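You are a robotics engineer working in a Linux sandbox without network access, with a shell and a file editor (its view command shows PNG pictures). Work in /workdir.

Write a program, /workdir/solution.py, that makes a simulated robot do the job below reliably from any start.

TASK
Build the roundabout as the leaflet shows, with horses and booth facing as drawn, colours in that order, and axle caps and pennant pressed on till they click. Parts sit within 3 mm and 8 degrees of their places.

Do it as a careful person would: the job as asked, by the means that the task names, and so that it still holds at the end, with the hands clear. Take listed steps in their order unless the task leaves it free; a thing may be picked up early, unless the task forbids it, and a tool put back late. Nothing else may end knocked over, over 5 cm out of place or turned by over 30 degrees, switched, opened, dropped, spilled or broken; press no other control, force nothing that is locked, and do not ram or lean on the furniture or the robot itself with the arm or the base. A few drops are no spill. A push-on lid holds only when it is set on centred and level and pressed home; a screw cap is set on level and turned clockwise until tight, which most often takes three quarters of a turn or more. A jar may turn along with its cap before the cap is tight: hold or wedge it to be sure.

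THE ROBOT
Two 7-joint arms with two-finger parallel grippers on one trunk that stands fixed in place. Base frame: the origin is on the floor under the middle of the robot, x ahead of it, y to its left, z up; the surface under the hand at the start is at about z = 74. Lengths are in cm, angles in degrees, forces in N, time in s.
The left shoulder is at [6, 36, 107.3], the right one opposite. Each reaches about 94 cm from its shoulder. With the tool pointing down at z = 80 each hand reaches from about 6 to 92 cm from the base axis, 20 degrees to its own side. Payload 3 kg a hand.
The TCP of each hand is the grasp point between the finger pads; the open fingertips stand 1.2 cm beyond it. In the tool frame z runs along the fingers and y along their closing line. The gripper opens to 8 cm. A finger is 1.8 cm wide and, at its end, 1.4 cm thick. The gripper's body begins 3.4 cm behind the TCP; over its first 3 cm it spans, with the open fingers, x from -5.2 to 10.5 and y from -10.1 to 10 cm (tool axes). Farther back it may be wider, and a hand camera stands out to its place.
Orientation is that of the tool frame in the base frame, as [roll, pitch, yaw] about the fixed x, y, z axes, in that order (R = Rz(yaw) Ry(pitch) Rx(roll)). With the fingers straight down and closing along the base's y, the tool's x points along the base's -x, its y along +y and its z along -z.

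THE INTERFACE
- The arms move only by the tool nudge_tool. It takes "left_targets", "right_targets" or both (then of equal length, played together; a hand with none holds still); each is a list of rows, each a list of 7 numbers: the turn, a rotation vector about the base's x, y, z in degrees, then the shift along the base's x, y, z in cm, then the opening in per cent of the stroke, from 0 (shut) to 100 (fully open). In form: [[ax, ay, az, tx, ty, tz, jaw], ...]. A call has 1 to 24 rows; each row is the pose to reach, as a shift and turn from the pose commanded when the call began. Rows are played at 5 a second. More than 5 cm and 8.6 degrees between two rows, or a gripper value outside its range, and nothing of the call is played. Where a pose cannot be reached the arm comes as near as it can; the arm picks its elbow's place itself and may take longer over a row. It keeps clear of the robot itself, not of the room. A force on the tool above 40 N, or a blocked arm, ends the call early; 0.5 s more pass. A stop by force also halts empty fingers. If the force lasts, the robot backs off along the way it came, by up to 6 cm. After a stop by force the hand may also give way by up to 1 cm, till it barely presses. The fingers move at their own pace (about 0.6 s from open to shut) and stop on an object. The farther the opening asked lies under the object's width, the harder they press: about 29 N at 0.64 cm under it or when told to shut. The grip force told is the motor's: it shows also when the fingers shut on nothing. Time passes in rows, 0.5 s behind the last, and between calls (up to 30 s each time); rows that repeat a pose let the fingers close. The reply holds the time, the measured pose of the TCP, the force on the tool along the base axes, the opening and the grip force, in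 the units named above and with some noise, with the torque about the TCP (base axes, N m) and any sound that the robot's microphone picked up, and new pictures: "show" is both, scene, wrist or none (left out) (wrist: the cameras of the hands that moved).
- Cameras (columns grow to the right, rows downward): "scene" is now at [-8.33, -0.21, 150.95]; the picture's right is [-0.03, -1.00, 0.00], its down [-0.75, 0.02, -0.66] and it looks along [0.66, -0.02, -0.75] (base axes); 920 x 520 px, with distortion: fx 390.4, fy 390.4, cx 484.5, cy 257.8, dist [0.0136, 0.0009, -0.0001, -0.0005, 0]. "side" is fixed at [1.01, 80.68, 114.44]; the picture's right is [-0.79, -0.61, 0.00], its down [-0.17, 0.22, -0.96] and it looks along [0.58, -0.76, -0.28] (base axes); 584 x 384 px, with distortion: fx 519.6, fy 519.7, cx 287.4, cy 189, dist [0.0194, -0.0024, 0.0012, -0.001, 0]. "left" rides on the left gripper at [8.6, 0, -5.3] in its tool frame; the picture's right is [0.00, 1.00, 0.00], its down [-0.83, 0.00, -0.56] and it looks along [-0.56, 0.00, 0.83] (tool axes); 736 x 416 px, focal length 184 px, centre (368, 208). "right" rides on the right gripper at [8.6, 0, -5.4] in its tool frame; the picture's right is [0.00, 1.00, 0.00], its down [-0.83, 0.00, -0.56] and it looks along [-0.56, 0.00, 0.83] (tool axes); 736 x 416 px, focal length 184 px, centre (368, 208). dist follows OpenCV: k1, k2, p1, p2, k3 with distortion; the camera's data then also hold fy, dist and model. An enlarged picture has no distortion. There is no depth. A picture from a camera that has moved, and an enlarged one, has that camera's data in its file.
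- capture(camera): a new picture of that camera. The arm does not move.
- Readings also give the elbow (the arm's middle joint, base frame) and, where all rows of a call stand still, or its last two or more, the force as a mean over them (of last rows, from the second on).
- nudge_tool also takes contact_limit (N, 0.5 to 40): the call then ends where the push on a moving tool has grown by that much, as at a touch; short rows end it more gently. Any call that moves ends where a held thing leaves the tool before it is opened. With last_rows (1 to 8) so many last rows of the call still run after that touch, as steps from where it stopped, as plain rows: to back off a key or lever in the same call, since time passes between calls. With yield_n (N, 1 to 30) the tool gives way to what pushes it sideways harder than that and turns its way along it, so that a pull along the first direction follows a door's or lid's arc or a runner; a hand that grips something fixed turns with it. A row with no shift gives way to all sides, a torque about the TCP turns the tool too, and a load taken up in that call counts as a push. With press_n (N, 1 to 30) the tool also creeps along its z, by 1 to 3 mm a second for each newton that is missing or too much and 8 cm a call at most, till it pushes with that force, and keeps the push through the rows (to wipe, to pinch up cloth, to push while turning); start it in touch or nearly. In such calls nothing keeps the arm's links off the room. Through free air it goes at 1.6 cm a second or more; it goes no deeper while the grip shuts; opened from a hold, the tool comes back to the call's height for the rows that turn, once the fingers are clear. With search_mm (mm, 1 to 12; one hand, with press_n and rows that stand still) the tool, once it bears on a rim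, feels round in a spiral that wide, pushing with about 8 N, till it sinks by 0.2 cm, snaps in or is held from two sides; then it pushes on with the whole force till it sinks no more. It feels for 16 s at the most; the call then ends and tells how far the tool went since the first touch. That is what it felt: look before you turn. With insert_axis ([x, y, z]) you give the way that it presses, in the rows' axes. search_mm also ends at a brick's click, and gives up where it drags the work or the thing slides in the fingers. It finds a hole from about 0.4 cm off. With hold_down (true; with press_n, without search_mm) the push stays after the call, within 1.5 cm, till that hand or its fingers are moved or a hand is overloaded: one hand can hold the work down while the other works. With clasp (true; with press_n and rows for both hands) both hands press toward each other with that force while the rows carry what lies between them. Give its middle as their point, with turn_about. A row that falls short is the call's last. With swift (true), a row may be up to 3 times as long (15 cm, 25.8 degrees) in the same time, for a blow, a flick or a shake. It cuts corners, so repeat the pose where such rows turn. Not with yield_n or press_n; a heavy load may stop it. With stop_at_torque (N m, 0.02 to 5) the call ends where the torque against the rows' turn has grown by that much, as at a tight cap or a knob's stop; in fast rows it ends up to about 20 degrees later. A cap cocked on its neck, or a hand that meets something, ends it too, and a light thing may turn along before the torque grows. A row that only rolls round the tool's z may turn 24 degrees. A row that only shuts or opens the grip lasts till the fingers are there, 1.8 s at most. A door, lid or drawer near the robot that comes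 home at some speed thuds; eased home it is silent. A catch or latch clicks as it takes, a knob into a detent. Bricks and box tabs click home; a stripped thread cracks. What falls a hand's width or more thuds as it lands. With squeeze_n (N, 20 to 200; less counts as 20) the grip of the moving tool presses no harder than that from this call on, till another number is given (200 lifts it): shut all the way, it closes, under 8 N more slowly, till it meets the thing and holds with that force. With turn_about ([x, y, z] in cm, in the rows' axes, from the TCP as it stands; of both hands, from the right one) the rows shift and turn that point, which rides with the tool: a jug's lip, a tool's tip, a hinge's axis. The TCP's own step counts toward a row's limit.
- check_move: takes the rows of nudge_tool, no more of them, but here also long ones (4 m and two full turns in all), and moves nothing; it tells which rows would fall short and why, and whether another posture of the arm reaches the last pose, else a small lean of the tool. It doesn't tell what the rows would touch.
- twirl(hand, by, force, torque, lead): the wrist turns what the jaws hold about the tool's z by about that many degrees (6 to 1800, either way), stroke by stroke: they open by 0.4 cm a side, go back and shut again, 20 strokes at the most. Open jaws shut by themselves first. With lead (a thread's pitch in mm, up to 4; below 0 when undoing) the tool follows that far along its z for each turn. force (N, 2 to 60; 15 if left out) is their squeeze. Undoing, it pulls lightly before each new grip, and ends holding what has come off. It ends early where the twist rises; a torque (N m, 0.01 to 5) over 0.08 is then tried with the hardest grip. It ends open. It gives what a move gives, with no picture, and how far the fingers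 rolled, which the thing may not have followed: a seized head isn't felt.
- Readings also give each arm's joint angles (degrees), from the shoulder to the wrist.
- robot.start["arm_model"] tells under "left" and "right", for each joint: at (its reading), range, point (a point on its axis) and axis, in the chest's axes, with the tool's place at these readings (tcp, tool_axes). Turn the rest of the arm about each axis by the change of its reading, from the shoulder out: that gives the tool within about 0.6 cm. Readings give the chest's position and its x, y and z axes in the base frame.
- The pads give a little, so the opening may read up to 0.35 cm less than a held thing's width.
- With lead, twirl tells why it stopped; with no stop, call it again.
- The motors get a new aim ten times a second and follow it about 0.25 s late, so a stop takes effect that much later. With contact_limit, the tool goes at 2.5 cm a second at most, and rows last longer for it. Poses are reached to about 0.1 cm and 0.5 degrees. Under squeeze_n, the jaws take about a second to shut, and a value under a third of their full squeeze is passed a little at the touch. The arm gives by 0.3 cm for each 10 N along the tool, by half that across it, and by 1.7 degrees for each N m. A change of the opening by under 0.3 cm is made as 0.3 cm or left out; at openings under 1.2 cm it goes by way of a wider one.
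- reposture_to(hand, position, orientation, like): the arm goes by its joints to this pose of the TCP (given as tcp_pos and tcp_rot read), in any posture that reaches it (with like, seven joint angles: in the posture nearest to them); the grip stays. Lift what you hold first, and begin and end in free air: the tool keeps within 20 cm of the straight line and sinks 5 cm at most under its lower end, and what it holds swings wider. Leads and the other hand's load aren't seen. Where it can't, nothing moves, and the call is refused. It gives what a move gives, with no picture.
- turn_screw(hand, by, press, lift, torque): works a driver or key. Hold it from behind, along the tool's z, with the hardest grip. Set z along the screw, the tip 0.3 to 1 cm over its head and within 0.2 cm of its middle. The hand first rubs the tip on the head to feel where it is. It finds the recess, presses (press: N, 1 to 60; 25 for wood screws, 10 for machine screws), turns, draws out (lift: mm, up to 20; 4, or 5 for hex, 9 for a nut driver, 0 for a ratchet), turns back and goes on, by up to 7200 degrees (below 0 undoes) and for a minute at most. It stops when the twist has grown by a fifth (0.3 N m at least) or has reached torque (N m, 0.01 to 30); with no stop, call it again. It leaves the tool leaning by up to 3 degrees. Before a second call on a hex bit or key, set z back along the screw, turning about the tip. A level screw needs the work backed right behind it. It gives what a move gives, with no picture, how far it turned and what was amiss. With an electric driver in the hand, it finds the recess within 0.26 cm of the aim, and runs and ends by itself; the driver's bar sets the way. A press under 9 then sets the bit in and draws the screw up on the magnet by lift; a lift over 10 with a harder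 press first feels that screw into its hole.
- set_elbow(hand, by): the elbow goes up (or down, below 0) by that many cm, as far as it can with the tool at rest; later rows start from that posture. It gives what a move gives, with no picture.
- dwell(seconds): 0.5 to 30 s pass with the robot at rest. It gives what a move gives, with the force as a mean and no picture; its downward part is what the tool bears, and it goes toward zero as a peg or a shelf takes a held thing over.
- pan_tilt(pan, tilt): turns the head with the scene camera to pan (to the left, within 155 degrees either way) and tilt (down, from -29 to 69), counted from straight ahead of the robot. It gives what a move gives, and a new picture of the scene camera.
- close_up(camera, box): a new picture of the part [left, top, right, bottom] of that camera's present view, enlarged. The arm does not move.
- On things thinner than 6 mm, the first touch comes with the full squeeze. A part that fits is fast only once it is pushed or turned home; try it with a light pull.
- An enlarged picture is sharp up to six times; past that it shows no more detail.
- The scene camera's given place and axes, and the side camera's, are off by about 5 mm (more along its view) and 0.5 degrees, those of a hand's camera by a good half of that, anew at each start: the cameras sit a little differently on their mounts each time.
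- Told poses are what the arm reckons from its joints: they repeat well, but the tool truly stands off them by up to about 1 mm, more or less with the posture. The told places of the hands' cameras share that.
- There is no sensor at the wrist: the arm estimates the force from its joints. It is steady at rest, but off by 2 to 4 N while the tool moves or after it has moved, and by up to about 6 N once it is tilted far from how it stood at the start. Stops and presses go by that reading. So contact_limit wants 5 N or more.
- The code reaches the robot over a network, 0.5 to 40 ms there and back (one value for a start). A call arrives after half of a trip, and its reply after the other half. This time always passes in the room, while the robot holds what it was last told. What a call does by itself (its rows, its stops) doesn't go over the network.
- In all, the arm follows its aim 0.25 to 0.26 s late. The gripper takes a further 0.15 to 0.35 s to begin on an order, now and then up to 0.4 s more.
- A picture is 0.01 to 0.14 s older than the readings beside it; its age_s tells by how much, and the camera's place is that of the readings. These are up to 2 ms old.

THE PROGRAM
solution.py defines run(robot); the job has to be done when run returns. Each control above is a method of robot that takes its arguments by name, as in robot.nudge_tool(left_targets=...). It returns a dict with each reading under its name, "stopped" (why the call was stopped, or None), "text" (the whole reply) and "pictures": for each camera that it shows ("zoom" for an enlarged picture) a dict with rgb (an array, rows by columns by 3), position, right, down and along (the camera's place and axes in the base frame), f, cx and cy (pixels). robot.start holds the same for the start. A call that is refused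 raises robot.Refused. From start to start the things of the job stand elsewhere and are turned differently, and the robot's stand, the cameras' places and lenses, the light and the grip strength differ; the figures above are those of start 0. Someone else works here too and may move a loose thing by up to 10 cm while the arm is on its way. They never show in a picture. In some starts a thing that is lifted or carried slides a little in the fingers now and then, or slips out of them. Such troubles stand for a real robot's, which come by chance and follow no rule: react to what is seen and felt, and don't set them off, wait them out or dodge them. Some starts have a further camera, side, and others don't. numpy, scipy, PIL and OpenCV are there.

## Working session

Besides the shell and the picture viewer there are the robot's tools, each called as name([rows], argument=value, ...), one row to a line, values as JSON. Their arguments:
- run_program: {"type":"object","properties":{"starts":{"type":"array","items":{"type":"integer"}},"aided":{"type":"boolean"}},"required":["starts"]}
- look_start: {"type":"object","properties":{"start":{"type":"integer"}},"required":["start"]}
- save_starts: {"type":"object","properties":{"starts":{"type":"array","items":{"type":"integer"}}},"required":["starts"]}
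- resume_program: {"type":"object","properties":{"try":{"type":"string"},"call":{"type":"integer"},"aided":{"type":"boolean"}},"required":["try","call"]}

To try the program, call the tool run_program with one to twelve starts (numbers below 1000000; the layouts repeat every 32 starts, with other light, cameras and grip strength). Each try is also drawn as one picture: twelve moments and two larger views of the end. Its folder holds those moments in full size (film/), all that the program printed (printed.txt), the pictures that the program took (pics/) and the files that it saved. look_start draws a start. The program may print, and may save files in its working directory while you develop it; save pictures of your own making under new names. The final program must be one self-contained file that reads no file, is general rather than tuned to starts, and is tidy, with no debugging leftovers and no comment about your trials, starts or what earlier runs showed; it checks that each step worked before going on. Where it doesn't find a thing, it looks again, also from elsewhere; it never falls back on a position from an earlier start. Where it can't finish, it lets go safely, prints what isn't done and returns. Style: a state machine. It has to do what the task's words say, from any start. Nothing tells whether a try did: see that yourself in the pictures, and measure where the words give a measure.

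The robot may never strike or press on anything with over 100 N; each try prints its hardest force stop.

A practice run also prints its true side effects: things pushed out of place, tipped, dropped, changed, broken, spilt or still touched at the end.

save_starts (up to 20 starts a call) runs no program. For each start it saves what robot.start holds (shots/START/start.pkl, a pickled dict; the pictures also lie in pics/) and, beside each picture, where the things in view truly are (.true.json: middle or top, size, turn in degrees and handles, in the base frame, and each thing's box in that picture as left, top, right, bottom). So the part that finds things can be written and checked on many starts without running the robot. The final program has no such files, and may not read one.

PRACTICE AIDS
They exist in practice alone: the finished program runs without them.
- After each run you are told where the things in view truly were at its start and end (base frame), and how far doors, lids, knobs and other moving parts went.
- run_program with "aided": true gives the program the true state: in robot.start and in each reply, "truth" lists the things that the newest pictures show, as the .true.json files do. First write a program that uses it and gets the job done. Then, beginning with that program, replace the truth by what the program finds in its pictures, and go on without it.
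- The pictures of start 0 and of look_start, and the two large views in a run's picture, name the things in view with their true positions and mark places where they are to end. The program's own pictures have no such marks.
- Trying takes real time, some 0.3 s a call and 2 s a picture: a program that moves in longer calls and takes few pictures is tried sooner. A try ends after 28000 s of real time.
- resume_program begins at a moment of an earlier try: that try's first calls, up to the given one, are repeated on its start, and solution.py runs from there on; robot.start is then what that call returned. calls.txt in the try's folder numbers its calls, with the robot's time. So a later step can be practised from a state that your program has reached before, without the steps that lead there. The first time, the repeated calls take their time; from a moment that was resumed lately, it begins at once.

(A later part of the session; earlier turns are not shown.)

```bash
cd /workdir/dev; cat src/j_job.py
```

```text
# ---------------------------------------------------------------------------------------------
# The job
# ---------------------------------------------------------------------------------------------

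class State(Enum):
    SURVEY = auto()
    CALIBRATE = auto()
    REHEARSE = auto()
    CHOOSE = auto()
    SEARCH = auto()
    EXAMINE = auto()
    SHIFT_MODEL = auto()
    APPROACH = auto()
    GRASP = auto()
    CARRY = auto()
    FIND_MODEL = auto()
    LOWER = auto()
    PRESS = auto()
    RELEASE = auto()
    CHECK = auto()
    RECOVER = auto()
    RETREAT = auto()
    DONE = auto()


TOUCH, GUIDED = 6.0, (10.0, 14.0)   # N: at a touch; where a pin's chamfer guides a part, at first and later
FEELING = 7.0           # the last stretch of a hand's way down, in which a touch stops it
HEADROOM = 2.0          # that a travelling hand keeps over the heights
MAST_GRIP = (0, 0, MAST_HEIGHT - 1.5)
MODEL_LIFT, MODEL_WEIGHT = 1.7, 22.0    # much of the lift goes into the arm's give
SEARCH_ROUND = 6        # looks for missing parts, the first of them with the head
DITHER = [(0, 0), (0, 0), (0.12, 0), (-0.12, 0), (0, 0.1), (0, -0.1)]   # along and across the camera's view


def flight(arm, goal, lowest, hop, skyline, points):
    """The lowest clear way to a pose: where to rise to, and the poses and postures to swing
    through, in which no joint turns by more than a hop (degrees) from one to the next."""
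    kinematics = arm.kinematics
    postures = np.array([arm.joints, kinematics.solve([goal])[0][0]])
    for level in np.arange(lowest, max(lowest, 118) + 1, 2.0):
        start, end = (raised(tool, max(level - tool[2, 3], 0)) for tool in (arm.aim, goal))
        postures, misses = kinematics.solve([start, end], postures, rounds=6)
        path = np.linspace(*postures, 40)
        touching = skyline.touches(kinematics.links(path))
        leaving = np.logical_and.accumulate(touching[:-1])
        if (misses.max() < 0.3 and touching.sum() == leaving.sum()
                and overhang(skyline.hand, kinematics.forward(path)[0], points).max() < -HEADROOM):
            hops = np.linspace(*postures, int(np.abs(postures[1] - postures[0]).max() / hop) + 2)[1:]
            return start, list(zip([*kinematics.forward(hops)[0][:-1], end], hops))
    return None, []


def twist(thing, place):
    """By how much a thing is turned from the nearest of the ways in which it looks right in its place."""
    period = thing.kind.period
    return wrapped(heading((inverse(place) @ thing.pose)[:, 0]), period) if period else 0.0


def sits(thing, seat, place):
    """Whether a thing is well within the tolerance of its place. What is pressed on may face any way."""
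    return length((thing.pose - place)[:3, 3]) < 0.25 and (seat.pressed or abs(twist(thing, place)) < 7)


def on_table(where):
    """The level pose of the base that is nearest to a pose."""
    return shift(*where[:2, 3], TABLE_HEIGHT + PLATE_HEIGHT) @ turn(Z, heading(where[:, 0]))


class Job:
    """The state machine: each state is a method that returns the next state."""

    def __init__(self, robot):
        self.robot = robot
        self.arms = [Arm(robot, side) for side in ("left", "right")]
        self.site = self.head = self.head_fix = self.explained = None
        self.seat = self.plan = self.held = self.origin = self.last_seen = self.doubtful = None
        self.errands, self.barred = [], []
        self.tries = collections.Counter()
        self.given_up = False

    def run(self):
        state = State.SURVEY
        while state is not State.DONE:
            try:
                state = getattr(self, state.name.lower())()
            except Slipped:
                state = State.RECOVER
            except self.robot.Refused as refusal:
                state = State.DONE if self.exhausted("refusal", 2) else self.give_up(refusal)
        undone = [seat.kind.name for seat in SEATS if not self.site or seat not in self.site.fitted]
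        print("Not fitted: " + ", ".join(undone) if undone else "The roundabout is built.")

    def give_up(self, reason):
        print("Giving up:", reason)
        self.given_up = True
        return self.replan(None) if self.held else State.RETREAT

    def exhausted(self, what, limit):
        """Counts a try at something for the present seat; tells whether there were too many."""
        self.tries[what, self.seat] += 1
        return self.tries[what, self.seat] > limit

    # Moving

    def body(self, arm):
        """Points on a hand and on what it holds, in the tool frame."""
        points = hand_points(round(max(arm.jaw, arm.opening), 1), 1.0)
        if self.held and arm is self.plan.arm:
            points = np.concatenate([points, carry(inverse(self.plan.grip), self.held.kind.mesh.points(0.6))])
        return points

    def hovering(self, arm, tool, least=0.0):
        """The pose raised until the hand is over all that stands near."""
        return raised(tool, max(overhang(self.site.skyline(self.held).hand, [tool], self.body(arm))[0], least))

    def fly(self, arm, goal):
        """Takes a hand up and over all that is in the way, to above a pose."""
        skyline, points = self.site.skyline(self.held), self.body(arm)
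        low = min(arm.aim[2, 3], goal[2, 3])
        for lowest, hop in ((low, 130), (low, 45), (106, 45)):
            start, hops = flight(arm, goal, lowest, hop, skyline, points)
            if hops and arm.move(start, rest=0) and all(arm.swing(*hop) for hop in hops):
                return True
        return False

    def travel(self, arm, goal):
        """Parks the other hand and brings this one to a pose, if need be by way of open space."""
        self.park([other for other in self.arms if other is not arm and goal is not arm.park])
        hub = (48, arm.park[1, 3] / 2, 100)
        if not (self.fly(arm, goal) or all(
                self.fly(arm, stop) for stop in (pose(arm.aim[:3, :3], hub), pose(goal[:3, :3], hub), goal))):
            return False
        if arm.aim[2, 3] - goal[2, 3] > FEELING + 1 and not arm.move(raised(goal, FEELING), stride=2.5, rest=0):
            return False
        return distance(arm.aim, goal) < 0.05 or arm.move(goal, stride=0.5, contact_limit=2 * TOUCH)

    def park(self, arms):
        for arm in arms:
            if distance(arm.tool, arm.park) > 1:
                self.travel(arm, arm.park)

    def visit(self, point, yaws, onward=np.eye(4)):
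        """Brings a hand over a point, its camera looking toward one of the yaws, from where it can
        also make an onward motion; gives its arm."""
        skyline, choices = self.site.skyline(), []
        for arm in self.arms:
            tools = np.array([self.hovering(arm, hand_pose(point, yaw, lean)) for yaw in yaws for lean in (0, -25, 25)])
            costs = (np.maximum(strain(arm, tools, skyline), strain(arm, onward @ tools, skyline))
                     + (tools[:, 2, 3] - point[2]) / 4 + 3 * (1 + tools[:, 2, 2]) + distance(arm.tool, tools[0]) / 40)
            choices += [(cost, arm, tool) for cost, tool in zip(costs, tools) if np.isfinite(cost)]
        choices.sort(key=lambda choice: choice[0])
        return next((arm for _, arm, tool in choices[:3] if self.travel(arm, tool)), None)

    # Looking

    def head_view(self):
        self.park(self.arms)
        view = scene_view(self.robot)
        view.camera = view.camera @ self.head_fix
        return view

    def look_at(self, arm, thing, margin):
        """An enlarged view of a thing, in which the fingers and all other things can hide it."""
        view = arm.look(carry(thing.pose, thing.kind.mesh.vertices), margin)
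        return view.behind(self.site.items(thing) + arm.fingers)

    def sight(self, arm, thing):
        """Measures where a loose thing lies, or forgets it if it is not there; tells which."""
        view = self.look_at(arm, thing, 1.5)
        if thing.propped:
            seen = prop(thing.kind, view, view.project(thing.middle), self.site.items(thing), [thing.pose])
        else:
            seen = flagged(relocate(thing, view, 1.0), view)
        if seen.score < LIKELY:
            self.forget(thing)
        else:
            thing.pose, thing.score, thing.faced = seen.pose, seen.score, seen.faced
        return thing in self.site.loose

    def forget(self, thing):
        self.site.loose.remove(thing)
        self.last_seen = thing.middle

    def missing(self):
        """The kinds of the parts that are neither fitted nor known to lie somewhere."""
        wanted = collections.Counter(seat.kind for seat in SEATS if seat not in self.site.fitted)
        return list((wanted - collections.Counter(thing.kind for thing in self.site.loose)).elements())

    def find_parts(self, view):
        """Adds the missing parts that a view shows to what is known; they are then no longer clutter.
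        What has fallen on the model is the first to be moved."""
        things = detect(view, self.missing(), self.site.items())
        self.site.loose += things
        self.errands = [thing for thing in things if thing.propped] + self.errands
        self.explained |= cv2.dilate(silhouette(self.head, [thing.item for thing in things]), disc(8)) > 0
        self.site.clutter = clutter(self.head, self.explained)

    def measure_grip(self):
        """Measures how the part sits in the fingers; tells whether it has slid."""
        plan, thing = self.plan, self.held
        arm, before = plan.arm, plan.grip
        thing.pose = arm.tool @ inverse(plan.grip)
        if arm.opening < 0.4 * min(pinch.width for pinch in thing.kind.pinches):
            raise Slipped
        view = self.look_at(arm, thing, 1.0)
        seen = refit(thing, view)
        thing.score = seen.score
        if seen.score > LIKELY:
            thing.pose, plan.grip = seen.pose, inverse(seen.pose) @ arm.tool
        return distance(before, plan.grip) > 0.25

    def measure_model(self, arm):
        """Measures where the base stands; tells whether it is about where it was believed to be."""
        site = self.site
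        view = arm.look(carry(site.base, BASE.vertices * (1, 1, 0)), 2.0).behind(site.items()[1:] + arm.fingers)
        base, score = fit_base([site.base @ turn(Z, spin) for spin in (0, -7, 7, -14, 14)], view, 2.0)
        if score > LIKELY:
            site.move_base(on_table(base))
        return score > LIKELY

    def measure_seat(self):
        """Finds the deck, or else the base with what is on its mast, and so the plan's seat;
        tells whether they are there."""
        plan, site = self.plan, self.site
        arm, seat, frame = plan.arm, plan.seat, site.where(plan.seat)
        if seat.on_deck:
            group, spread = [site.fitted[DECK_SEAT]], (0.1, 0.1, 0.07, 1.0, 1.0, 3.0)
        else:
            group = [thing for other, thing in site.fitted.items() if other.on_mast]
            spread = (0.15, 0.15, 0.07, 0.2, 0.2, 0.7)
        items = [(BASE, site.base)] * (not seat.on_deck) + [thing.item for thing in group]
        screens = [thing.item for thing in (*site.fitted.values(), *site.loose) if thing not in group] + arm.fingers
        origin = items[0][1]
        view = arm.look([frame[:3, 3], plan.thing.middle, origin[:3, 3]], 5.5)
        step, score = track(items, screens, view, spread)
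        if score < 0.3:
            return False
        plan.frame = nudged(origin, step) @ inverse(origin) @ frame
        if seat.on_deck:
            site.move_deck(nudged(origin, step))
        else:
            site.move_base(on_table(nudged(origin, step)))
        return True

    def square_deck(self):
        """Turns the deck, by the horse that is held on its pins, back to where the leaflet has it."""
        plan, deck = self.plan, self.site.fitted[DECK_SEAT]
        arm, before, angle = plan.arm, plan.arm.tool, twist(deck, self.site.where(DECK_SEAT))
        if abs(angle) > 1:
            arm.move(spun(arm.aim, -angle, deck.middle), stride=0.1, rest=2, contact_limit=TOUCH)
            motion = spun(np.eye(4), difference(before, arm.tool)[5], deck.middle)
            plan.frame = motion @ plan.frame
            self.site.move_deck(motion @ deck.pose)

    def peer_round(self):
        """Measures a seat that the held part hides from beside it, and comes back over it."""
        plan = self.plan
        arm = plan.arm
        aside = shift(*polar(-9, arm.kinematics.bearing(plan.over[:3, 3]))) @ plan.over
        return self.travel(arm, self.hovering(arm, aside)) and self.measure_seat() and self.travel(arm, plan.over)

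    # Choosing

    def adopt(self, plans):
        """Takes the best of the plans whose poses have not been found out of reach."""
        def allowed(plan):
            return not any(arm is plan.arm and min(distance(tool, plan.pick), distance(tool, plan.place)) < 2.5
                           for arm, tool in self.barred)

        plan = next(filter(allowed, sorted(plans, key=lambda plan: plan.cost)), None)
        self.plan = plan or self.plan
        return bool(plan)

    def replan(self, seat):
        """Finds a new way to a seat or a free spot for the held part; else it goes back where it lay."""
        plan = self.plan
        picks = {plan.arm: Grips.of([(plan.grip, plan.width, 0.0, 0.0)])}
        plans = Planner(self.site, plan.thing, seat).options(picks)
        if not self.adopt([replace(other, cost=other.cost + distance(plan.place, other.place) / 5) for other in plans]):
            self.plan = replace(plan, frame=None, stance=self.origin @ inverse(plan.grip))
        return State.CARRY

    # States

    def survey(self):
        """Finds the base with the head camera."""
        if self.exhausted("survey", 4):
            return self.give_up("the cameras don't find the base")
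        for arm in self.arms:
            arm.move(raised(arm.tool, max(108 - arm.tool[2, 3], 0)), rest=0)
            arm.move(arm.park)
        self.head = scene_view(self.robot)
        base, score = find_base(self.head)
        if score < 0.5:
            return State.SURVEY
        self.explained = cv2.dilate(silhouette(self.head, [(BASE, base)]), disc(8)) > 0
        self.head_fix = inverse(base) @ self.head.camera
        self.site = Site(self.arms, on_table(base), clutter(self.head, self.explained))
        return State.CALIBRATE

    def calibrate(self):
        """Finds how the three cameras sit from their views of the base, then finds the parts."""
        site, bases = self.site, []
        middle, plate = carry(site.base, BASE.middle * (1, 1, 0)), carry(site.base, BASE.vertices * (1, 1, 0))
        for arm in self.arms:
            views, bearing = [], arm.kinematics.bearing(middle)
            over = middle + (*polar(-8, bearing), 17 + self.tries["survey", None])
            for yaw, lean in ((-75, 0), (0, 18), (75, 0), (0, -18)):
                self.travel(arm, hand_pose(over, bearing + yaw, lean))
                views.append(arm.look(plate, 0.5))
            arm.table_hue = np.median([view.commonest_hue([(BASE, site.base)]) for view in views], axis=0)
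            for view in views:
                view.table_hue = arm.table_hue
            found = calibrate(views, site.base)
            if not found:
                self.park(self.arms)
                return State.SURVEY
            arm.mount = arm.mount @ nudged(np.eye(4), found[0])
            bases.append(found[1])
        site.base = on_table(np.mean(bases, axis=0))
        for arm, base in zip(self.arms, bases):
            arm.offset = shift(*(site.base - base)[:3, 3])
            arm.tool, arm.aim = arm.offset @ arm.tool, arm.offset @ arm.aim
        told = self.head.camera
        step = align([(BASE, self.head, lambda step: inverse(nudged(told, step)) @ site.base)], [0.5] * 6,
                     (3, 2, 2), difference(told, site.base @ self.head_fix))
        self.head.camera = nudged(told, step)
        self.head_fix = inverse(told) @ self.head.camera
        self.find_parts(self.head)
        return State.REHEARSE

    def rehearse(self):
        """Finds the parts that lie or that the growing model would shut in, to move them beforehand."""
        future = self.site.supposing(self.site.base)
        for seat in SEATS:
            things = [thing for thing in future.loose if thing.kind is seat.kind]
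            if things:
                plans = [plan for thing in things for plan in Planner(future, thing, seat).options()[:1]]
                future.loose.remove(min(plans, key=lambda plan: plan.cost).thing if plans else things[0])
                self.errands += [] if plans and tilt(things[0].pose) < 20 else things[:1]
            future.fitted[seat] = Thing(seat.kind, future.where(seat))
        return State.CHOOSE

    def choose(self):
        """Picks the next part to move and a plan for it."""
        site = self.site
        self.errands = [errand for errand in self.errands if isinstance(errand, Berth) or errand in site.loose]
        self.seat = next((seat for seat in SEATS if seat not in site.fitted), None)
        if self.given_up or not self.seat:
            return State.RETREAT
        if self.exhausted("choose", 40):
            return self.give_up(f"the {self.seat.kind.name} would not go on")
        if self.errands and isinstance(self.errands[0], Berth):
            return State.SHIFT_MODEL
        seat = None if self.errands else self.seat
        things = (list(itertools.takewhile(lambda errand: errand in site.loose, self.errands))
                  or [thing for thing in site.loose if thing.kind is seat.kind])
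        if not things or (self.missing() and self.tries["search", self.seat] % SEARCH_ROUND):
            return State.SEARCH
        if self.adopt([plan for thing in things for plan in Planner(site, thing, seat).options()]):
            return State.APPROACH
        self.doubtful = things[0]
        if not self.tries[self.doubtful, self.seat]:
            return State.EXAMINE
        way = [] if self.exhausted("clear the way", 6) else site.clearing(things[0], seat)
        if way or self.errands:
            self.errands = way + self.errands if way else self.errands[1:]
        elif self.barred:
            self.barred = []
        else:
            return State.EXAMINE
        return State.CHOOSE

    def examine(self):
        """Takes a close look, each time from another side, at a part for which there is no plan."""
        thing = self.doubtful
        if self.exhausted(thing, 4):
            return self.give_up(f"no hand can take the {thing.kind.name}")
        arm = self.visit(thing.middle, np.array([0, 120, 240]) + 40 * self.tries[thing, self.seat])
        return State.CHOOSE if arm and self.sight(arm, thing) else State.SEARCH

    def search(self):
        """Looks for the missing parts: with the head, and in between with a hand from close by,
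        where a part was last seen and round the model."""
        if self.exhausted("search", 3 * SEARCH_ROUND):
            return self.give_up(f"the {self.seat.kind.name} is nowhere to be seen")
        count = self.tries["search", self.seat]
        if count % SEARCH_ROUND == 1:
            view = self.head_view()
            bare = bare_table(view)
            for thing in list(self.site.loose):
                covered = bare[silhouette(view, [thing.item]) > 0]
                if thing.kind.colour != GREY and covered.sum() > 0.6 * len(covered):
                    self.site.loose.remove(thing)
        else:
            centre = self.site.base[:3, 3] if self.last_seen is None or count % 2 else self.last_seen
            yaw = 137.5 * count
            point = np.array([*centre[:2] + polar(1.5 * count // 2, yaw + 180), TABLE_HEIGHT])
            height = 14 + 2 * max((kind.mesh.radius for kind in self.missing()), default=0)
            arm = self.visit(point + (0, 0, height), (yaw - 40, yaw, yaw + 40))
            if not arm:
                return State.SEARCH
            arm.grip(STROKE)
            view = arm.look([point], 10.0)
        self.find_parts(view)
        return State.CHOOSE

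    def shift_model(self):
        """Lifts the model a little by its mast and stands it on the first errand's berth."""
        site, berth = self.site, self.errands[0].pose
        if distance(site.base, berth) < 0.8 or self.exhausted(self.errands[0], 4):
            self.errands.pop(0)
            return State.CHOOSE
        others = site.lying_in(site.swept(berth) & ~site.swept(site.base))
        if others:
            self.errands = others + self.errands
            return State.CHOOSE
        arm = self.visit(carry(site.base, MAST_GRIP), range(0, 360, 30), berth @ inverse(site.base))
        if not arm or not self.measure_model(arm):
            return State.FIND_MODEL
        pick = pose(arm.aim[:3, :3], carry(site.base, MAST_GRIP))
        grip = inverse(site.base) @ pick
        arm.move(raised(pick, 4), jaw=3.0, rest=4)
        if arm.move(pick, stride=0.5, contact_limit=TOUCH + 2):
            with contextlib.suppress(Slipped):
                arm.grip(0)
                arm.move(raised(arm.aim, MODEL_LIFT), stride=0.25, rest=2)
                arm.move(raised(berth @ grip, MODEL_LIFT), stride=0.5, contact_limit=MODEL_WEIGHT)
                arm.move(raised(arm.aim, pick[2, 3] - arm.aim[2, 3]), stride=0.15, contact_limit=MODEL_WEIGHT + TOUCH)
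            site.move_base(on_table(arm.tool @ inverse(grip)))
            arm.grip(3.0)
        arm.move(raised(arm.aim, 4), stride=1.0)
        return State.CHOOSE if self.measure_model(arm) else State.FIND_MODEL

    def approach(self):
        """Hovers over the part and measures where it lies."""
        plan = self.plan
        arm, thing = plan.arm, plan.thing
        arm.jaw, believed = min(plan.width + 3.5, STROKE), thing.pose
        if not self.travel(arm, self.hovering(arm, plan.pick, 2.0)) or not arm.reaches(plan.pick):
            self.barred.append((arm, plan.pick))
            return State.CHOOSE
        if not self.sight(arm, thing):
            return State.SEARCH
        if not thing.faced:
            thing.faced = True
            other = self.visit(thing.middle, hand_yaw(plan.pick) + np.array([-90, 90]))
            return State.CHOOSE if not other or self.sight(other, thing) else State.SEARCH
        if distance(believed, thing.pose) < 0.15:
            return State.GRASP
        plans = Planner(self.site, thing, plan.seat).options()
        for other in plans:
            other.cost -= 2.0 * (other.arm is arm and distance(other.pick, plan.pick) < 1.2)
        if not self.adopt(plans):
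            return State.CHOOSE
        if self.plan.arm is arm and distance(self.plan.pick, plan.pick) < 1.5:
            return State.GRASP
        return State.CHOOSE if self.exhausted("approach", 10) else State.APPROACH

    def grasp(self):
        """Goes down round the part, shuts the fingers and lifts it."""
        plan = self.plan
        arm, thing, pick = plan.arm, plan.thing, plan.pick
        above, wide = raised(pick, arm.tool[2, 3] - pick[2, 3]), span(plan.width, plan.skew) + 2 * GAP
        arm.move(above, jaw=wide, rest=4)
        arm.move(pick, stride=0.5, contact_limit=TOUCH)
        if arm.tool[2, 3] - pick[2, 3] < 0.2:
            if arm.stopped:
                arm.move(raised(arm.tool, 0.08))
            arm.grip(0)
        if arm.jaw or not -0.45 < arm.opening - plan.width < 0.25:
            arm.grip(wide)
            arm.move(above)
            self.barred += [(arm, pick)] * self.exhausted("grasp", 1)
            return State.CHOOSE
        gripped = inverse(plan.grip)
        gripped[(0, 2), 3] = (inverse(arm.tool) @ pick @ gripped)[(0, 2), 3]
        self.held, self.origin, plan.grip = thing, arm.tool, inverse(gripped)
        arm.move(above, stride=1.5)
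        return State.CARRY

    def carry(self):
        """Brings the part over its place and lines it up."""
        plan = self.plan
        arm = plan.arm
        if self.exhausted("carry", 60):
            return State.RELEASE if self.given_up else self.give_up(f"the {plan.thing.kind.name} can't be put down")
        if self.measure_grip():
            return self.replan(plan.seat)
        over = plan.over
        if distance(arm.tool, over) > 1 and not (self.travel(arm, over) and arm.reaches(plan.place)):
            self.barred.append((arm, plan.place))
            return self.replan(plan.seat)
        for _ in range(3):
            if self.measure_grip():
                return self.replan(plan.seat)
            if plan.seated and not self.measure_seat():
                return State.LOWER if self.peer_round() else State.FIND_MODEL
            over, before = plan.over, arm.tool
            arm.move(over, rest=2)
            if distance(before, over) < 0.15:
                break
        return State.LOWER

    def find_model(self):
        """The model is not where it was: finds it again with the head."""
        base, score = find_base(self.head_view().behind(self.site.assembly()[1:]))
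        if score > 0.4:
            self.site.move_base(on_table(base))
        if self.exhausted("find model", 8) or (score < 0.4 and self.exhausted("miss model", 2)):
            return self.give_up("the model is not in sight")
        return self.replan(self.plan.seat) if self.held else State.CHOOSE

    def miss(self):
        """The part did not go on its pin: it is lined up anew, or set down to be taken afresh."""
        self.tries["thread", self.plan.seat] += 1
        return State.CARRY if self.tries["thread", self.plan.seat] % len(DITHER) else self.replan(None)

    def lower(self):
        """Lowers the part until it is in its place or meets something."""
        plan = self.plan
        arm, seat, above = plan.arm, plan.seat, plan.arm.aim
        drop = above[2, 3] - plan.place[2, 3]
        if not plan.seated:
            arm.move(raised(above, -drop), stride=0.25, contact_limit=TOUCH)
            return State.RELEASE
        attempt, unloaded = self.tries["thread", seat] % len(DITHER), arm.force[2]
        aside = turn(Z, hand_yaw(above))[:2, :2] @ DITHER[attempt]
        if aside.any():
            arm.move(shift(*aside) @ above)
        threaded, arm.clicked = shift(*aside, -min(drop - 0.05, HOVER + 0.8)) @ above, False
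        arm.move(threaded, stride=0.15, contact_limit=GUIDED[attempt > 0])
        bearing = arm.tool[2, 3] - threaded[2, 3] > 0.12 and arm.force[2] > unloaded + TOUCH
        if (above[2, 3] - arm.tool[2, 3] < HOVER + 0.35 or (bearing and not seat.pressed)
                or (seat.on_two_pins and self.measure_grip())):
            arm.move(above)
            return self.miss()
        if seat.pressed:
            return State.PRESS
        for short, stride in ((0.7, 0.45), (0.03, 0.15), (0.03, 0.15)):
            way = arm.tool[2, 3] - plan.place[2, 3] - short
            if way > 0.07:
                arm.move(raised(arm.aim, -way), stride=stride, contact_limit=TOUCH + 2)
                if arm.stopped and arm.tool[2, 3] - (plan.frame @ plan.grip)[2, 3] < seat.fall:
                    break
        return State.RELEASE

    def press(self):
        """Pushes a cap or the pennant on till it clicks."""
        arm = self.plan.arm
        for force in (16, 24, 30):
            if not arm.clicked:
                arm.move(arm.aim, rest=12, press_n=force, insert_axis=[0, 0, -1])
        if arm.clicked:
            return State.RELEASE
        arm.move(self.plan.over, stride=0.5)
        return self.miss()

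    def release(self):
        """Lets go and rises."""
        plan = self.plan
        arm = plan.arm
        if arm.stopped:
            arm.move(raised(arm.tool, 0.05))
        if plan.seated and plan.seat.on_deck and arm.opening > plan.width / 2:
            self.square_deck()
        self.held.pose, self.held.propped = arm.tool @ inverse(plan.grip), False
        self.held = None
        arm.grip(plan.width + 2 * GAP)
        arm.move(self.hovering(arm, arm.aim, 2.0), stride=1.0)
        arm.grip(min(plan.width + 3.5, STROKE))
        return State.CHECK

    def check(self):
        """Sees where the part has come to rest."""
        plan, site = self.plan, self.site
        thing = plan.thing
        self.errands = [other for other in self.errands if other is not thing]
        if plan.seated:
            thing.pose = shift(*thing.pose[:2, 3], plan.frame[2, 3]) @ turn(Z, heading(thing.pose[:, 0]))
        elif tilt(thing.pose) < thing.kind.stands + 5:
            thing.pose = shift(*thing.pose[:2, 3], TABLE_HEIGHT) @ turn(Z, heading(thing.pose[:, 0]))
        if (self.sight(plan.arm, thing) and plan.seated and sits(thing, plan.seat, plan.frame)
                and (plan.arm.clicked or not plan.seat.pressed)):
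            site.loose.remove(thing)
            thing.pose = site.where(plan.seat) @ turn(Z, twist(thing, plan.frame))
            site.fitted[plan.seat] = thing
            self.barred = []
        return State.CHOOSE

    def recover(self):
        """The part has left the fingers: it may have fallen into its place, else it has to be found."""
        plan, thing = self.plan, self.held
        if not thing:
            return State.CHOOSE
        print(f"The {thing.kind.name} slipped out of the fingers.")
        if distance(raised(plan.arm.tool, plan.place[2, 3] - plan.arm.tool[2, 3]), plan.place) < 0.5:
            return State.RELEASE
        thing.pose, self.held = plan.arm.tool @ inverse(plan.grip), None
        self.forget(thing)
        return State.SEARCH

    def retreat(self):
        """Parks both hands."""
        if self.site:
            self.park(self.arms)
        return State.DONE


def run(robot):
    Job(robot).run()
```

```bash
cd /workdir/dev; cat src/a_geometry.py src/b_parts.py
```

```text
import collections
import contextlib
import copy
import functools
import itertools
from dataclasses import dataclass, replace
from enum import Enum, auto
from typing import NamedTuple

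import cv2
import numpy as np
from scipy.ndimage import grey_dilation
from scipy.optimize import least_squares
from scipy.spatial.transform import Rotation

X, Y, Z = np.eye(3)


# ---------------------------------------------------------------------------------------------
# Poses (4 x 4 matrices; cm and degrees)
# ---------------------------------------------------------------------------------------------

def pose(rotation, position):
    matrix = np.eye(4)
    matrix[:3, :3], matrix[:3, 3] = rotation, position
    return matrix


def shift(x=0.0, y=0.0, z=0.0):
    return pose(np.eye(3), (x, y, z))


def turn(axis, degrees=1.0):
    return pose(cv2.Rodrigues(np.radians(np.asarray(axis, float) * degrees))[0], (0, 0, 0))


def inverse(matrix):
    return pose(matrix[:3, :3].T, -matrix[:3, :3].T @ matrix[:3, 3])


def carry(matrix, points):
    return np.asarray(points) @ matrix[:3, :3].T + matrix[:3, 3]


def nudged(matrix, step):
    """The pose shifted by step[:3] and turned about its own origin by step[3:], in outer axes."""
    return pose(turn(step[3:])[:3, :3] @ matrix[:3, :3], matrix[:3, 3] + step[:3])


def difference(start, end):
    """The step that nudges the one pose into the other."""
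    spin = Rotation.from_matrix(end[:3, :3] @ start[:3, :3].T).as_rotvec(degrees=True)
    return np.concatenate([end[:3, 3] - start[:3, 3], spin])


def distance(start, end):
    """How far apart two poses are, ten degrees counting as a centimetre."""
    return length(difference(start, end) * (1, 1, 1, 0.1, 0.1, 0.1))


def raised(matrix, rise):
    return shift(z=rise) @ matrix


def spun(matrix, degrees, about):
    """The pose turned about the vertical through a point."""
    return shift(*about) @ turn(Z, degrees) @ shift(*np.negative(about)) @ matrix


def length(vector):
    return np.linalg.norm(vector, axis=-1)


def unit(vector):
    return vector / np.maximum(length(vector), 1e-12)[..., None]


def heading(vector):
    return np.degrees(np.arctan2(vector[1], vector[0]))


def wrapped(degrees, period=360.0):
    return (degrees + period / 2) % period - period / 2


def tilt(matrix):
    """The angle between a pose's z axis and the vertical."""
    return np.degrees(np.arccos(np.clip(matrix[2, 2], -1, 1)))


# ---------------------------------------------------------------------------------------------
# Meshes
# ---------------------------------------------------------------------------------------------

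RED, TEAL, GOLD, PURPLE, CREAM, GREY = range(6)


def lathe(profile, colours, at=(0.0, 0.0), sides=24):
    """A solid turned from a closed (radius, height) profile that runs outward along its foot.

    There is one colour for all, or one for each stretch of the profile; a tuple gives stripes."""
    angles = np.arange(sides) * 2 * np.pi / sides
    vertices = [(at[0] + max(r, 1e-3) * np.cos(a), at[1] + max(r, 1e-3) * np.sin(a), z)
                for r, z in profile for a in angles]
    faces = []
    for low in range(len(profile)):
        high = (low + 1) % len(profile)
        colour = colours[low] if isinstance(colours, list) else colours
        stripes = colour if isinstance(colour, tuple) else (colour,)
        for side in range(sides):
            following = (side + 1) % sides
            corners = [low * sides + side, low * sides + following,
                       high * sides + following, high * sides + side]
            faces.append((corners, stripes[side * len(stripes) // sides]))
    return np.array(vertices), faces


def prism(outline, low, high, colour, frame=np.eye(4)):
    """A solid drawn out along the frame's z from an anticlockwise outline."""
    count = len(outline)
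    vertices = carry(frame, [(x, y, z) for z in (low, high) for x, y in outline])
    faces = [(list(range(count))[::-1], colour), (list(range(count, 2 * count)), colour)]
    faces += [([i, (i + 1) % count, count + (i + 1) % count, count + i], colour)
              for i in range(count)]
    return vertices, faces


def rectangle(half_x, half_y, corner=0.0, steps=1, at=(0.0, 0.0)):
    """An outline with square, cut (one step) or rounded corners."""
    angles = np.linspace(0, np.pi / 2, steps + 1) if corner else [0.0]
    return [(at[0] + sx * (half_x - corner) + corner * np.cos(a + quarter * np.pi / 2),
             at[1] + sy * (half_y - corner) + corner * np.sin(a + quarter * np.pi / 2))
            for quarter, (sx, sy) in enumerate(((1, 1), (-1, 1), (-1, -1), (1, -1)))
            for a in angles]


def circle(radius, at=(0.0, 0.0), sides=12):
    return [(at[0] + radius * np.cos(a), at[1] + radius * np.sin(a))
            for a in np.arange(sides) * 2 * np.pi / sides]


def patch(outline, height, colour, frame=np.eye(4)):
    """A flat mark, such as the mouth of a hole, that faces along the frame's z."""
    return (carry(frame, [(x, y, height + 0.002) for x, y in outline]),
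            [(list(range(len(outline))), colour)])


def triangulate(points, normal):
    """Index triples that fill a flat polygon, by clipping its ears."""
    left, triangles = list(range(len(points))), []
    while len(left) > 4 or (len(left) == 4 and len(points) > 4):
        for k in range(len(left)):
            ear = [left[k - 1], left[k], left[(k + 1) % len(left)]]
            corners = points[ear]
            inward = np.cross(normal, np.roll(corners, -1, axis=0) - corners)
            others = points[[i for i in left if i not in ear]]
            inside = (((others[:, None] - corners) * inward).sum(-1) > 0).all(1)
            if (corners[2] - corners[0]) @ inward[0] > 0 and not inside.any():
                break
        triangles.append(ear)
        left.pop(k)
    return triangles + [[left[0], left[i], left[i + 1]] for i in range(1, len(left) - 1)]


class Mesh:
    """Coloured triangles, and the edges between them that can show in a picture."""

    def __init__(self, *solids):
        triangles, colours, edges = [], [], []
        for vertices, faces in solids:
            sides = {}
            for corners, colour in faces:
                points = vertices[corners]
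                normal = unit(np.cross(points, np.roll(points, -1, axis=0)).sum(0))
                for triple in triangulate(points, normal):
                    triangles.append(points[triple])
                    colours.append(colour)
                for pair in zip(corners, corners[1:] + corners[:1]):
                    sides.setdefault(tuple(sorted(pair)), []).append((normal, colour))
            for (a, b), meeting in sides.items():
                (first, colour), (second, other) = meeting[0], meeting[-1]
                sharp = len(meeting) == 1 or colour != other or first @ second < 0.8
                edges.append(np.concatenate([vertices[a], vertices[b], first, second, [sharp]]))
        triangles, edges = np.array(triangles), np.array(edges)
        areas = length(np.cross(triangles[:, 1] - triangles[:, 0], triangles[:, 2] - triangles[:, 0]))
        self.triangles, self.colours = triangles[areas > 1e-3], np.array(colours)[areas > 1e-3]
        self.starts, self.ends = edges[:, 0:3], edges[:, 3:6]
        self.normals, self.sharp = (edges[:, 6:9], edges[:, 9:12]), edges[:, 12] > 0
        self.vertices = np.unique(self.triangles.reshape(-1, 3).round(3), axis=0)
        self.middle = (self.vertices.min(0) + self.vertices.max(0)) / 2
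        self.radius = length(self.vertices - self.middle).max()

    @functools.cache
    def points(self, spacing):
        """Points all over the surface, about so far apart."""
        cloud = []
        for corners in self.triangles:
            sides = length(corners - np.roll(corners, 1, axis=0))
            apex, left, right = np.roll(corners, -sides.argmin() - 1, axis=0)
            out, over = np.meshgrid(*(np.linspace(0, 1, int(side / spacing) + 2)
                                      for side in (sides.max(), sides.min())))
            cloud.append(apex + out.reshape(-1, 1) * (left - apex + over.reshape(-1, 1) * (right - left)))
        cloud = np.concatenate([self.vertices, *cloud])
        cloud = cloud[np.argsort(-length(cloud - self.middle), kind="stable")]
        return cloud[np.unique(np.floor(cloud / spacing), axis=0, return_index=True)[1]]


def cast(triangles, rays):
    """Along each ray from the origin: how many ray lengths to the first triangle, and which."""
    a, b, c = triangles.transpose(1, 0, 2)
    normals = np.cross(b - a, c - a)
    offsets = (normals * a).sum(1)
    facing = np.flatnonzero(offsets < 0)
    depth, which = np.full(len(rays), np.inf), np.full(len(rays), -1)
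    a, b, c = a[facing], b[facing], c[facing]
    single = rays.astype(np.float32)
    inside = np.ones((len(rays), len(facing)), bool)
    for first, second in ((a, b), (b, c), (c, a)):
        inside &= single @ np.cross(first, second).astype(np.float32).T <= 0
    ray, face = np.nonzero(inside)
    face = facing[face]
    reach = offsets[face] / np.minimum((normals[face] * rays[ray]).sum(1), -1e-12)
    order = np.argsort(-reach)
    depth[ray[order]], which[ray[order]] = reach[order], face[order]
    return depth, which


# ---------------------------------------------------------------------------------------------
# The kit. A part's origin is the middle of its foot. The base's origin is the foot of the mast,
# with x to the right and y to the back as the leaflet draws it.
# ---------------------------------------------------------------------------------------------

TABLE_HEIGHT = 74.0
PLATE_HEIGHT, MAST_HEIGHT, AXLE_HEIGHT, PIN_HEIGHT = 2.0, 13.0, 2.8, 0.9
IDLER_AXLE, CRANK_AXLE, BOOTH_PLACE = (5.5, 0.0), (8.6, 0.0), (8.3, 4.4)
HOLE_PITCH, DECK_FLOOR, HORSE_RING = 1.27, 0.2, 4.6
FRONT = turn(X, 90)


def polar(radius, degrees):
    return radius * np.cos(np.radians(degrees)), radius * np.sin(np.radians(degrees))


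def hub(radius, bore, low, high, colour=GOLD, at=(0.0, 0.0)):
    return lathe([(bore, low), (radius, low), (radius, high - 0.045), (radius - 0.045, high),
                  (bore, high)], colour, at)


def pin(radius, low, high, at, colour=GREY):
    return lathe([(0, low), (radius, low), (radius, high - 0.17), (radius / 2, high), (0, high)],
                 colour, at, 12)


def base_mesh():
    outline = rectangle(8.69, 6.0, 0.5, 3, at=(1.7, 0.0))
    holes = [(1.7 + HOLE_PITCH * i, HOLE_PITCH * j) for i in range(-6, 7) for j in range(-4, 5)
             if j or i not in (-2, -1, 3, 5, 6)]
    return Mesh(prism(outline, -PLATE_HEIGHT, -0.004, GREY), patch(outline, -0.004, PURPLE),
                *(patch(circle(0.21, at, 10), 0, GREY) for at in holes),
                pin(0.3, 0, MAST_HEIGHT, (0, 0)),
                *(hub(0.49, 0.2, 0, 0.78, at=at) for at in (IDLER_AXLE, CRANK_AXLE)),
                *(pin(0.2, 0.78, AXLE_HEIGHT, at) for at in (IDLER_AXLE, CRANK_AXLE)),
                *(pin(0.2, 0, PIN_HEIGHT, np.add(BOOTH_PLACE, (x, 0))) for x in (-0.8, 0.8)))


def gear_mesh(radius, hub_radius, bore, height, holes, hole_radius, hole_ring):
    disc = lathe([(hub_radius, 0), (radius, 0), (radius, 0.24), (hub_radius, 0.24)], GOLD, sides=36)
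    return Mesh(disc, hub(hub_radius, bore, 0, height),
                *(patch(circle(hole_radius, polar(hole_ring, 360 * k / holes), 16), 0.24, GREY)
                  for k in range(holes)))


def deck_mesh():
    floor = lathe([(1.1, 0), (6.2, 0), (6.2, DECK_FLOOR), (5.89, DECK_FLOOR), (1.1, DECK_FLOOR)],
                  [PURPLE, PURPLE, PURPLE, CREAM, CREAM], sides=60)
    pins = [carry(turn(Z, 60 * k), (x, -HORSE_RING, 0))[:2] for k in range(6) for x in (-0.9, 0.9)]
    return Mesh(floor, hub(1.1, 0.35, 0, 2.0), *(pin(0.15, DECK_FLOOR, PIN_HEIGHT, at) for at in pins),
                *(patch(circle(0.22, polar(2.54, 30 * k), 10), DECK_FLOOR, GREY) for k in range(12)))


def horse_mesh(colour):
    body = [(-1.5, 1.18), (-1.34, 1.22), (-0.83, 1.94), (0.61, 1.94), (1.11, 1.62), (0.98, 1.31),
            (1.23, 1.21), (1.4, 1.72), (1.02, 2.08), (1.1, 2.92), (1.52, 2.74), (1.7, 2.87),
            (1.15, 3.54), (1.05, 3.87), (0.9, 3.52), (0.3, 2.82), (-0.75, 2.76), (-1.25, 2.65),
            (-1.61, 2.77), (-1.7, 1.96), (-1.36, 2.52), (-1.13, 2.01)]
    saddle = rectangle(0.385, 0.35, 0.1, at=(-0.205, 2.57))
    return Mesh(prism(rectangle(1.51, 0.705, 0.3), 0, 0.77, CREAM),
                *(patch(circle(0.185, (x, 0)), 0.77, GREY) for x in (-0.9, 0.9)),
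                prism(circle(0.187), 0.77, 1.94, GOLD), prism(body, -0.5, 0.5, colour, FRONT),
                prism(saddle, -0.53, 0.53, GOLD, FRONT))


def booth_mesh():
    return Mesh(prism(rectangle(1.4, 1.0, 0.1), 0, 3.2, CREAM),
                prism([(-1.5, 3.2), (1.5, 3.2), (0, 4.28)], -1.1, 1.1, RED, FRONT),
                patch(rectangle(0.95, 0.54, 0.25, 2, at=(0, 2.17)), 1.0, GREY, FRONT),
                patch(rectangle(1.0, 0.44, at=(0, 0.86)), 1.0, RED, FRONT))


def crank_mesh():
    wheel = [(0.25, 0.875), (1.754, 0.875), (1.8, 0.921), (1.8, 1.024), (1.754, 1.07), (0.25, 1.07)]
    handle = [(0, 1.07), (0.345, 1.07), (0.345, 2.86), (0.25, 2.97), (0, 2.97)]
    return Mesh(lathe(wheel, RED, sides=32), lathe(handle, GREY, (1.35, 0), 16),
                lathe([(0.25, 0), (1.265, 0), (1.265, 0.875), (0.25, 0.875)], GREY))


def drum_mesh(colour):
    return Mesh(lathe([(0.33, 0), (1.2, 0), (1.2, 2.19), (0.33, 2.19)], (colour, CREAM) * 6))


def canopy_mesh():
    return Mesh(lathe([(0.9, 0), (5.71, 0), (5.71, 0.57), (0.9, 1.8)], (RED, CREAM) * 8, sides=48),
                hub(0.9, 0.34, 1.6, 2.65))


def cap_mesh():
    return Mesh(lathe([(0, 0.85), (0.24, 0.85), (0.24, 0), (0.605, 0), (0.65, 0.045), (0.65, 0.945),
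                       (0.5, 1.1), (0, 1.1)], TEAL))


def pennant_mesh():
    knob = [(0, 0.83), (0.35, 0.83), (0.35, 0), (0.65, 0), (0.7, 0.05), (0.7, 0.96), (0.57, 1.1), (0, 1.1)]
    return Mesh(lathe(knob, GOLD), lathe([(0, 1.1), (0.13, 1.1), (0.13, 3.66), (0.07, 3.72), (0, 3.72)], GOLD, sides=12),
                prism([(0.12, 2.55), (1.7, 3.11), (0.12, 3.63)], -0.02, 0.02, TEAL, FRONT))


class Pinch(NamedTuple):
    """Where the fingers can hold a part."""
    point: tuple
    width: float
    closing: tuple = None   # None where it is round: then any direction across its axis will do
    cost: float = 0.0
    skew: float = 0.0       # by so many degrees the shutting fingers turn it on the table


@dataclass(eq=False)
class Kind:
    """A kind of part: its looks, the ways it can be held and the ways it can lie."""
    name: str
    mesh: Mesh
    colour: int             # the colour that it is first looked for by
    patch_size: tuple       # between what widths (cm) a square of that patch's area lies
    period: float           # the turn after which it looks the same; 0 for any turn
    pinches: list
    downs: tuple = ()       # its own directions, other than its foot, that can point down at rest
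    stands: float = 16.0    # the tilt from which it settles when it is let go

    def rests(self):
        """Its poses on a level top: upright first."""
        rests = [np.eye(4)]
        for down in self.downs:
            lying = pose(Rotation.align_vectors([-Z], [unit(np.array(down, float))])[0].as_matrix(), (0, 0, 0))
            rests.append(shift(z=-carry(lying, self.mesh.vertices)[:, 2].min()) @ lying)
        return rests


def askew(pinch, *angles):
    """A pinch on flat faces, and the same with the fingers coming down askew by each angle."""
    return [pinch] + [pinch._replace(cost=pinch.cost + angle / 6, skew=sign * angle)
                      for angle in angles for sign in (-1, 1)]


def horse_kind(name, colour):
    pinches = [*askew(Pinch((-0.1, 0, 2.4), 1.05, Y), 18, 32), Pinch((0, 0, 2.6), 3.35, X, 5.0),
               *askew(Pinch((-0.6, 0, 1.46), 2.92, Z, 6.0), 20)]
    return Kind(name, horse_mesh(colour), colour, (0.8, 3.2), 360, pinches,
                ((0, 1, 0.07), (0, -1, 0.07), (1, 0, -0.07), (-1, 0, -0.1), (-0.38, 0, 0.92)), 20.0)


def drum_kind(name, colour):
    return Kind(name, drum_mesh(colour), colour, (0.7, 3.0), 60,
                [Pinch((0, 0, 1.45), 2.4), *askew(Pinch((0, 0, 1.1), 2.2, Z, 4.0), 20)], (X,), 25.0)


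BASE = base_mesh()
BOOTH = Kind("pay booth", booth_mesh(), RED, (1.0, 4.0), 360,
             [*askew(Pinch((0, 0, 1.85), 2.0, Y), 15), *askew(Pinch((0, 0, 1.85), 2.8, X), 15),
              Pinch((0, 0, 2.14), 4.28, Z, 6.0)],
             ((0, 1, -0.03), (0, -1, -0.03), (1, 0, -0.03), (-1, 0, -0.03), (0.58, 0, 0.81), (-0.58, 0, 0.81)))
COLLAR = Kind("thrust collar", Mesh(hub(0.9, 0.35, 0, 0.8, GREY)), GREY, (0.2, 1.8), 0,
              [Pinch((0, 0, 0.55), 1.8), *askew(Pinch((0, 0, 0.4), 0.8, Z, 4.0), 20)], (X,), 40.0)
GEAR = Kind("large gear", gear_mesh(3.54, 0.9, 0.35, 2.4, 6, 0.715, 2.165), GOLD, (3.5, 7.0), 60,
            [Pinch((0, 0, 1.7), 1.8), Pinch((0, 0, 0.12), 7.08, cost=4.0)], (Z, (0.63, 0, 0.78)), 68.0)
IDLER = Kind("idler gear", gear_mesh(1.82, 0.65, 0.24, 1.1, 4, 0.373, 1.14), GOLD, (1.6, 4.2), 90,
             [Pinch((0, 0, 0.8), 1.3), Pinch((0, 0, 0.12), 3.64, cost=4.0)], (Z, (0.57, 0, 0.82)), 68.0)
CRANK = Kind("crank wheel", crank_mesh(), RED, (1.6, 4.0), 360, [Pinch((0, 0, 0.97), 3.6)],
             ((-0.55, 0, 0.83), (0.6, 0.74, 0.31), (0.6, -0.74, 0.31)), 45.0)
CAP = Kind("axle cap", cap_mesh(), TEAL, (0.7, 2.0), 0,
           [Pinch((0, 0, 0.6), 1.3), Pinch((0, 0, 0.35), 1.3, cost=1.0), *askew(Pinch((0, 0, 0.55), 1.1, Z, 4.0), 20)],
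           (X, Z), 25.0)
DECK = Kind("deck", deck_mesh(), GOLD, (1.5, 3.5), 60, [Pinch((0, 0, 1.4), 2.2)])
RED_HORSE = horse_kind("red horse", RED)
TEAL_HORSE = horse_kind("teal horse", TEAL)
YELLOW_HORSE = horse_kind("yellow horse", GOLD)
PURPLE_DRUM = drum_kind("purple drum", PURPLE)
RED_DRUM = drum_kind("red drum", RED)
CANOPY = Kind("canopy", canopy_mesh(), GOLD, (0.9, 2.6), 45, [Pinch((0, 0, 2.35), 1.8)])
PENNANT = Kind("pennant", pennant_mesh(), GOLD, (0.8, 2.2), 360,
               [Pinch((0, 0, 0.55), 1.4), Pinch((0, 0, 1.86), 3.72, Z, 4.0)],
               ((0.36, 0.93, 0), (0.36, -0.93, 0)), 22.0)


@dataclass(eq=False)
class Seat:
    """A part's place in the base's frame."""
    kind: Kind
    pose: np.ndarray
    entry: float            # the height of the tip of the pin that it goes on
    fall: float = 0.15      # how far it may slide down after it is let go
    pressed: bool = False
    on_deck: bool = False

    @property
    def on_mast(self):
        return self.entry == MAST_HEIGHT

    @property
    def on_two_pins(self):
        return self.on_deck or self.kind is BOOTH


DECK_HEIGHT = 3.2


def mast_seat(kind, height):
    return Seat(kind, shift(z=height), MAST_HEIGHT, fall=3.0)


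def horse_seat(kind, slot):
    where = turn(Z, 60 * slot) @ shift(0, -HORSE_RING, DECK_HEIGHT + DECK_FLOOR)
    return Seat(kind, where, DECK_HEIGHT + PIN_HEIGHT, on_deck=True)


# The leaflet's steps, in their order. The slots count anticlockwise from the front of the deck.
SEATS = [
    Seat(BOOTH, shift(*BOOTH_PLACE), PIN_HEIGHT), mast_seat(COLLAR, 0.0),
    mast_seat(GEAR, 0.8), Seat(IDLER, shift(*IDLER_AXLE, 0.8), AXLE_HEIGHT, fall=0.5),
    Seat(CRANK, shift(*CRANK_AXLE, 0.8), AXLE_HEIGHT, fall=0.5),
    *(Seat(CAP, shift(*axle, 1.92), AXLE_HEIGHT, fall=0.0, pressed=True) for axle in (IDLER_AXLE, CRANK_AXLE)),
    mast_seat(DECK, DECK_HEIGHT),
    horse_seat(RED_HORSE, 3), horse_seat(RED_HORSE, 0),
    horse_seat(YELLOW_HORSE, 2), horse_seat(YELLOW_HORSE, 5),
    horse_seat(TEAL_HORSE, 4), horse_seat(TEAL_HORSE, 1),
    mast_seat(PURPLE_DRUM, 5.2), mast_seat(RED_DRUM, 7.4),
    mast_seat(CANOPY, 9.6),
    Seat(PENNANT, shift(z=12.25), MAST_HEIGHT, fall=0.0, pressed=True),
]
DECK_SEAT, CANOPY_SEAT = (seat for seat in SEATS if seat.kind in (DECK, CANOPY))
```

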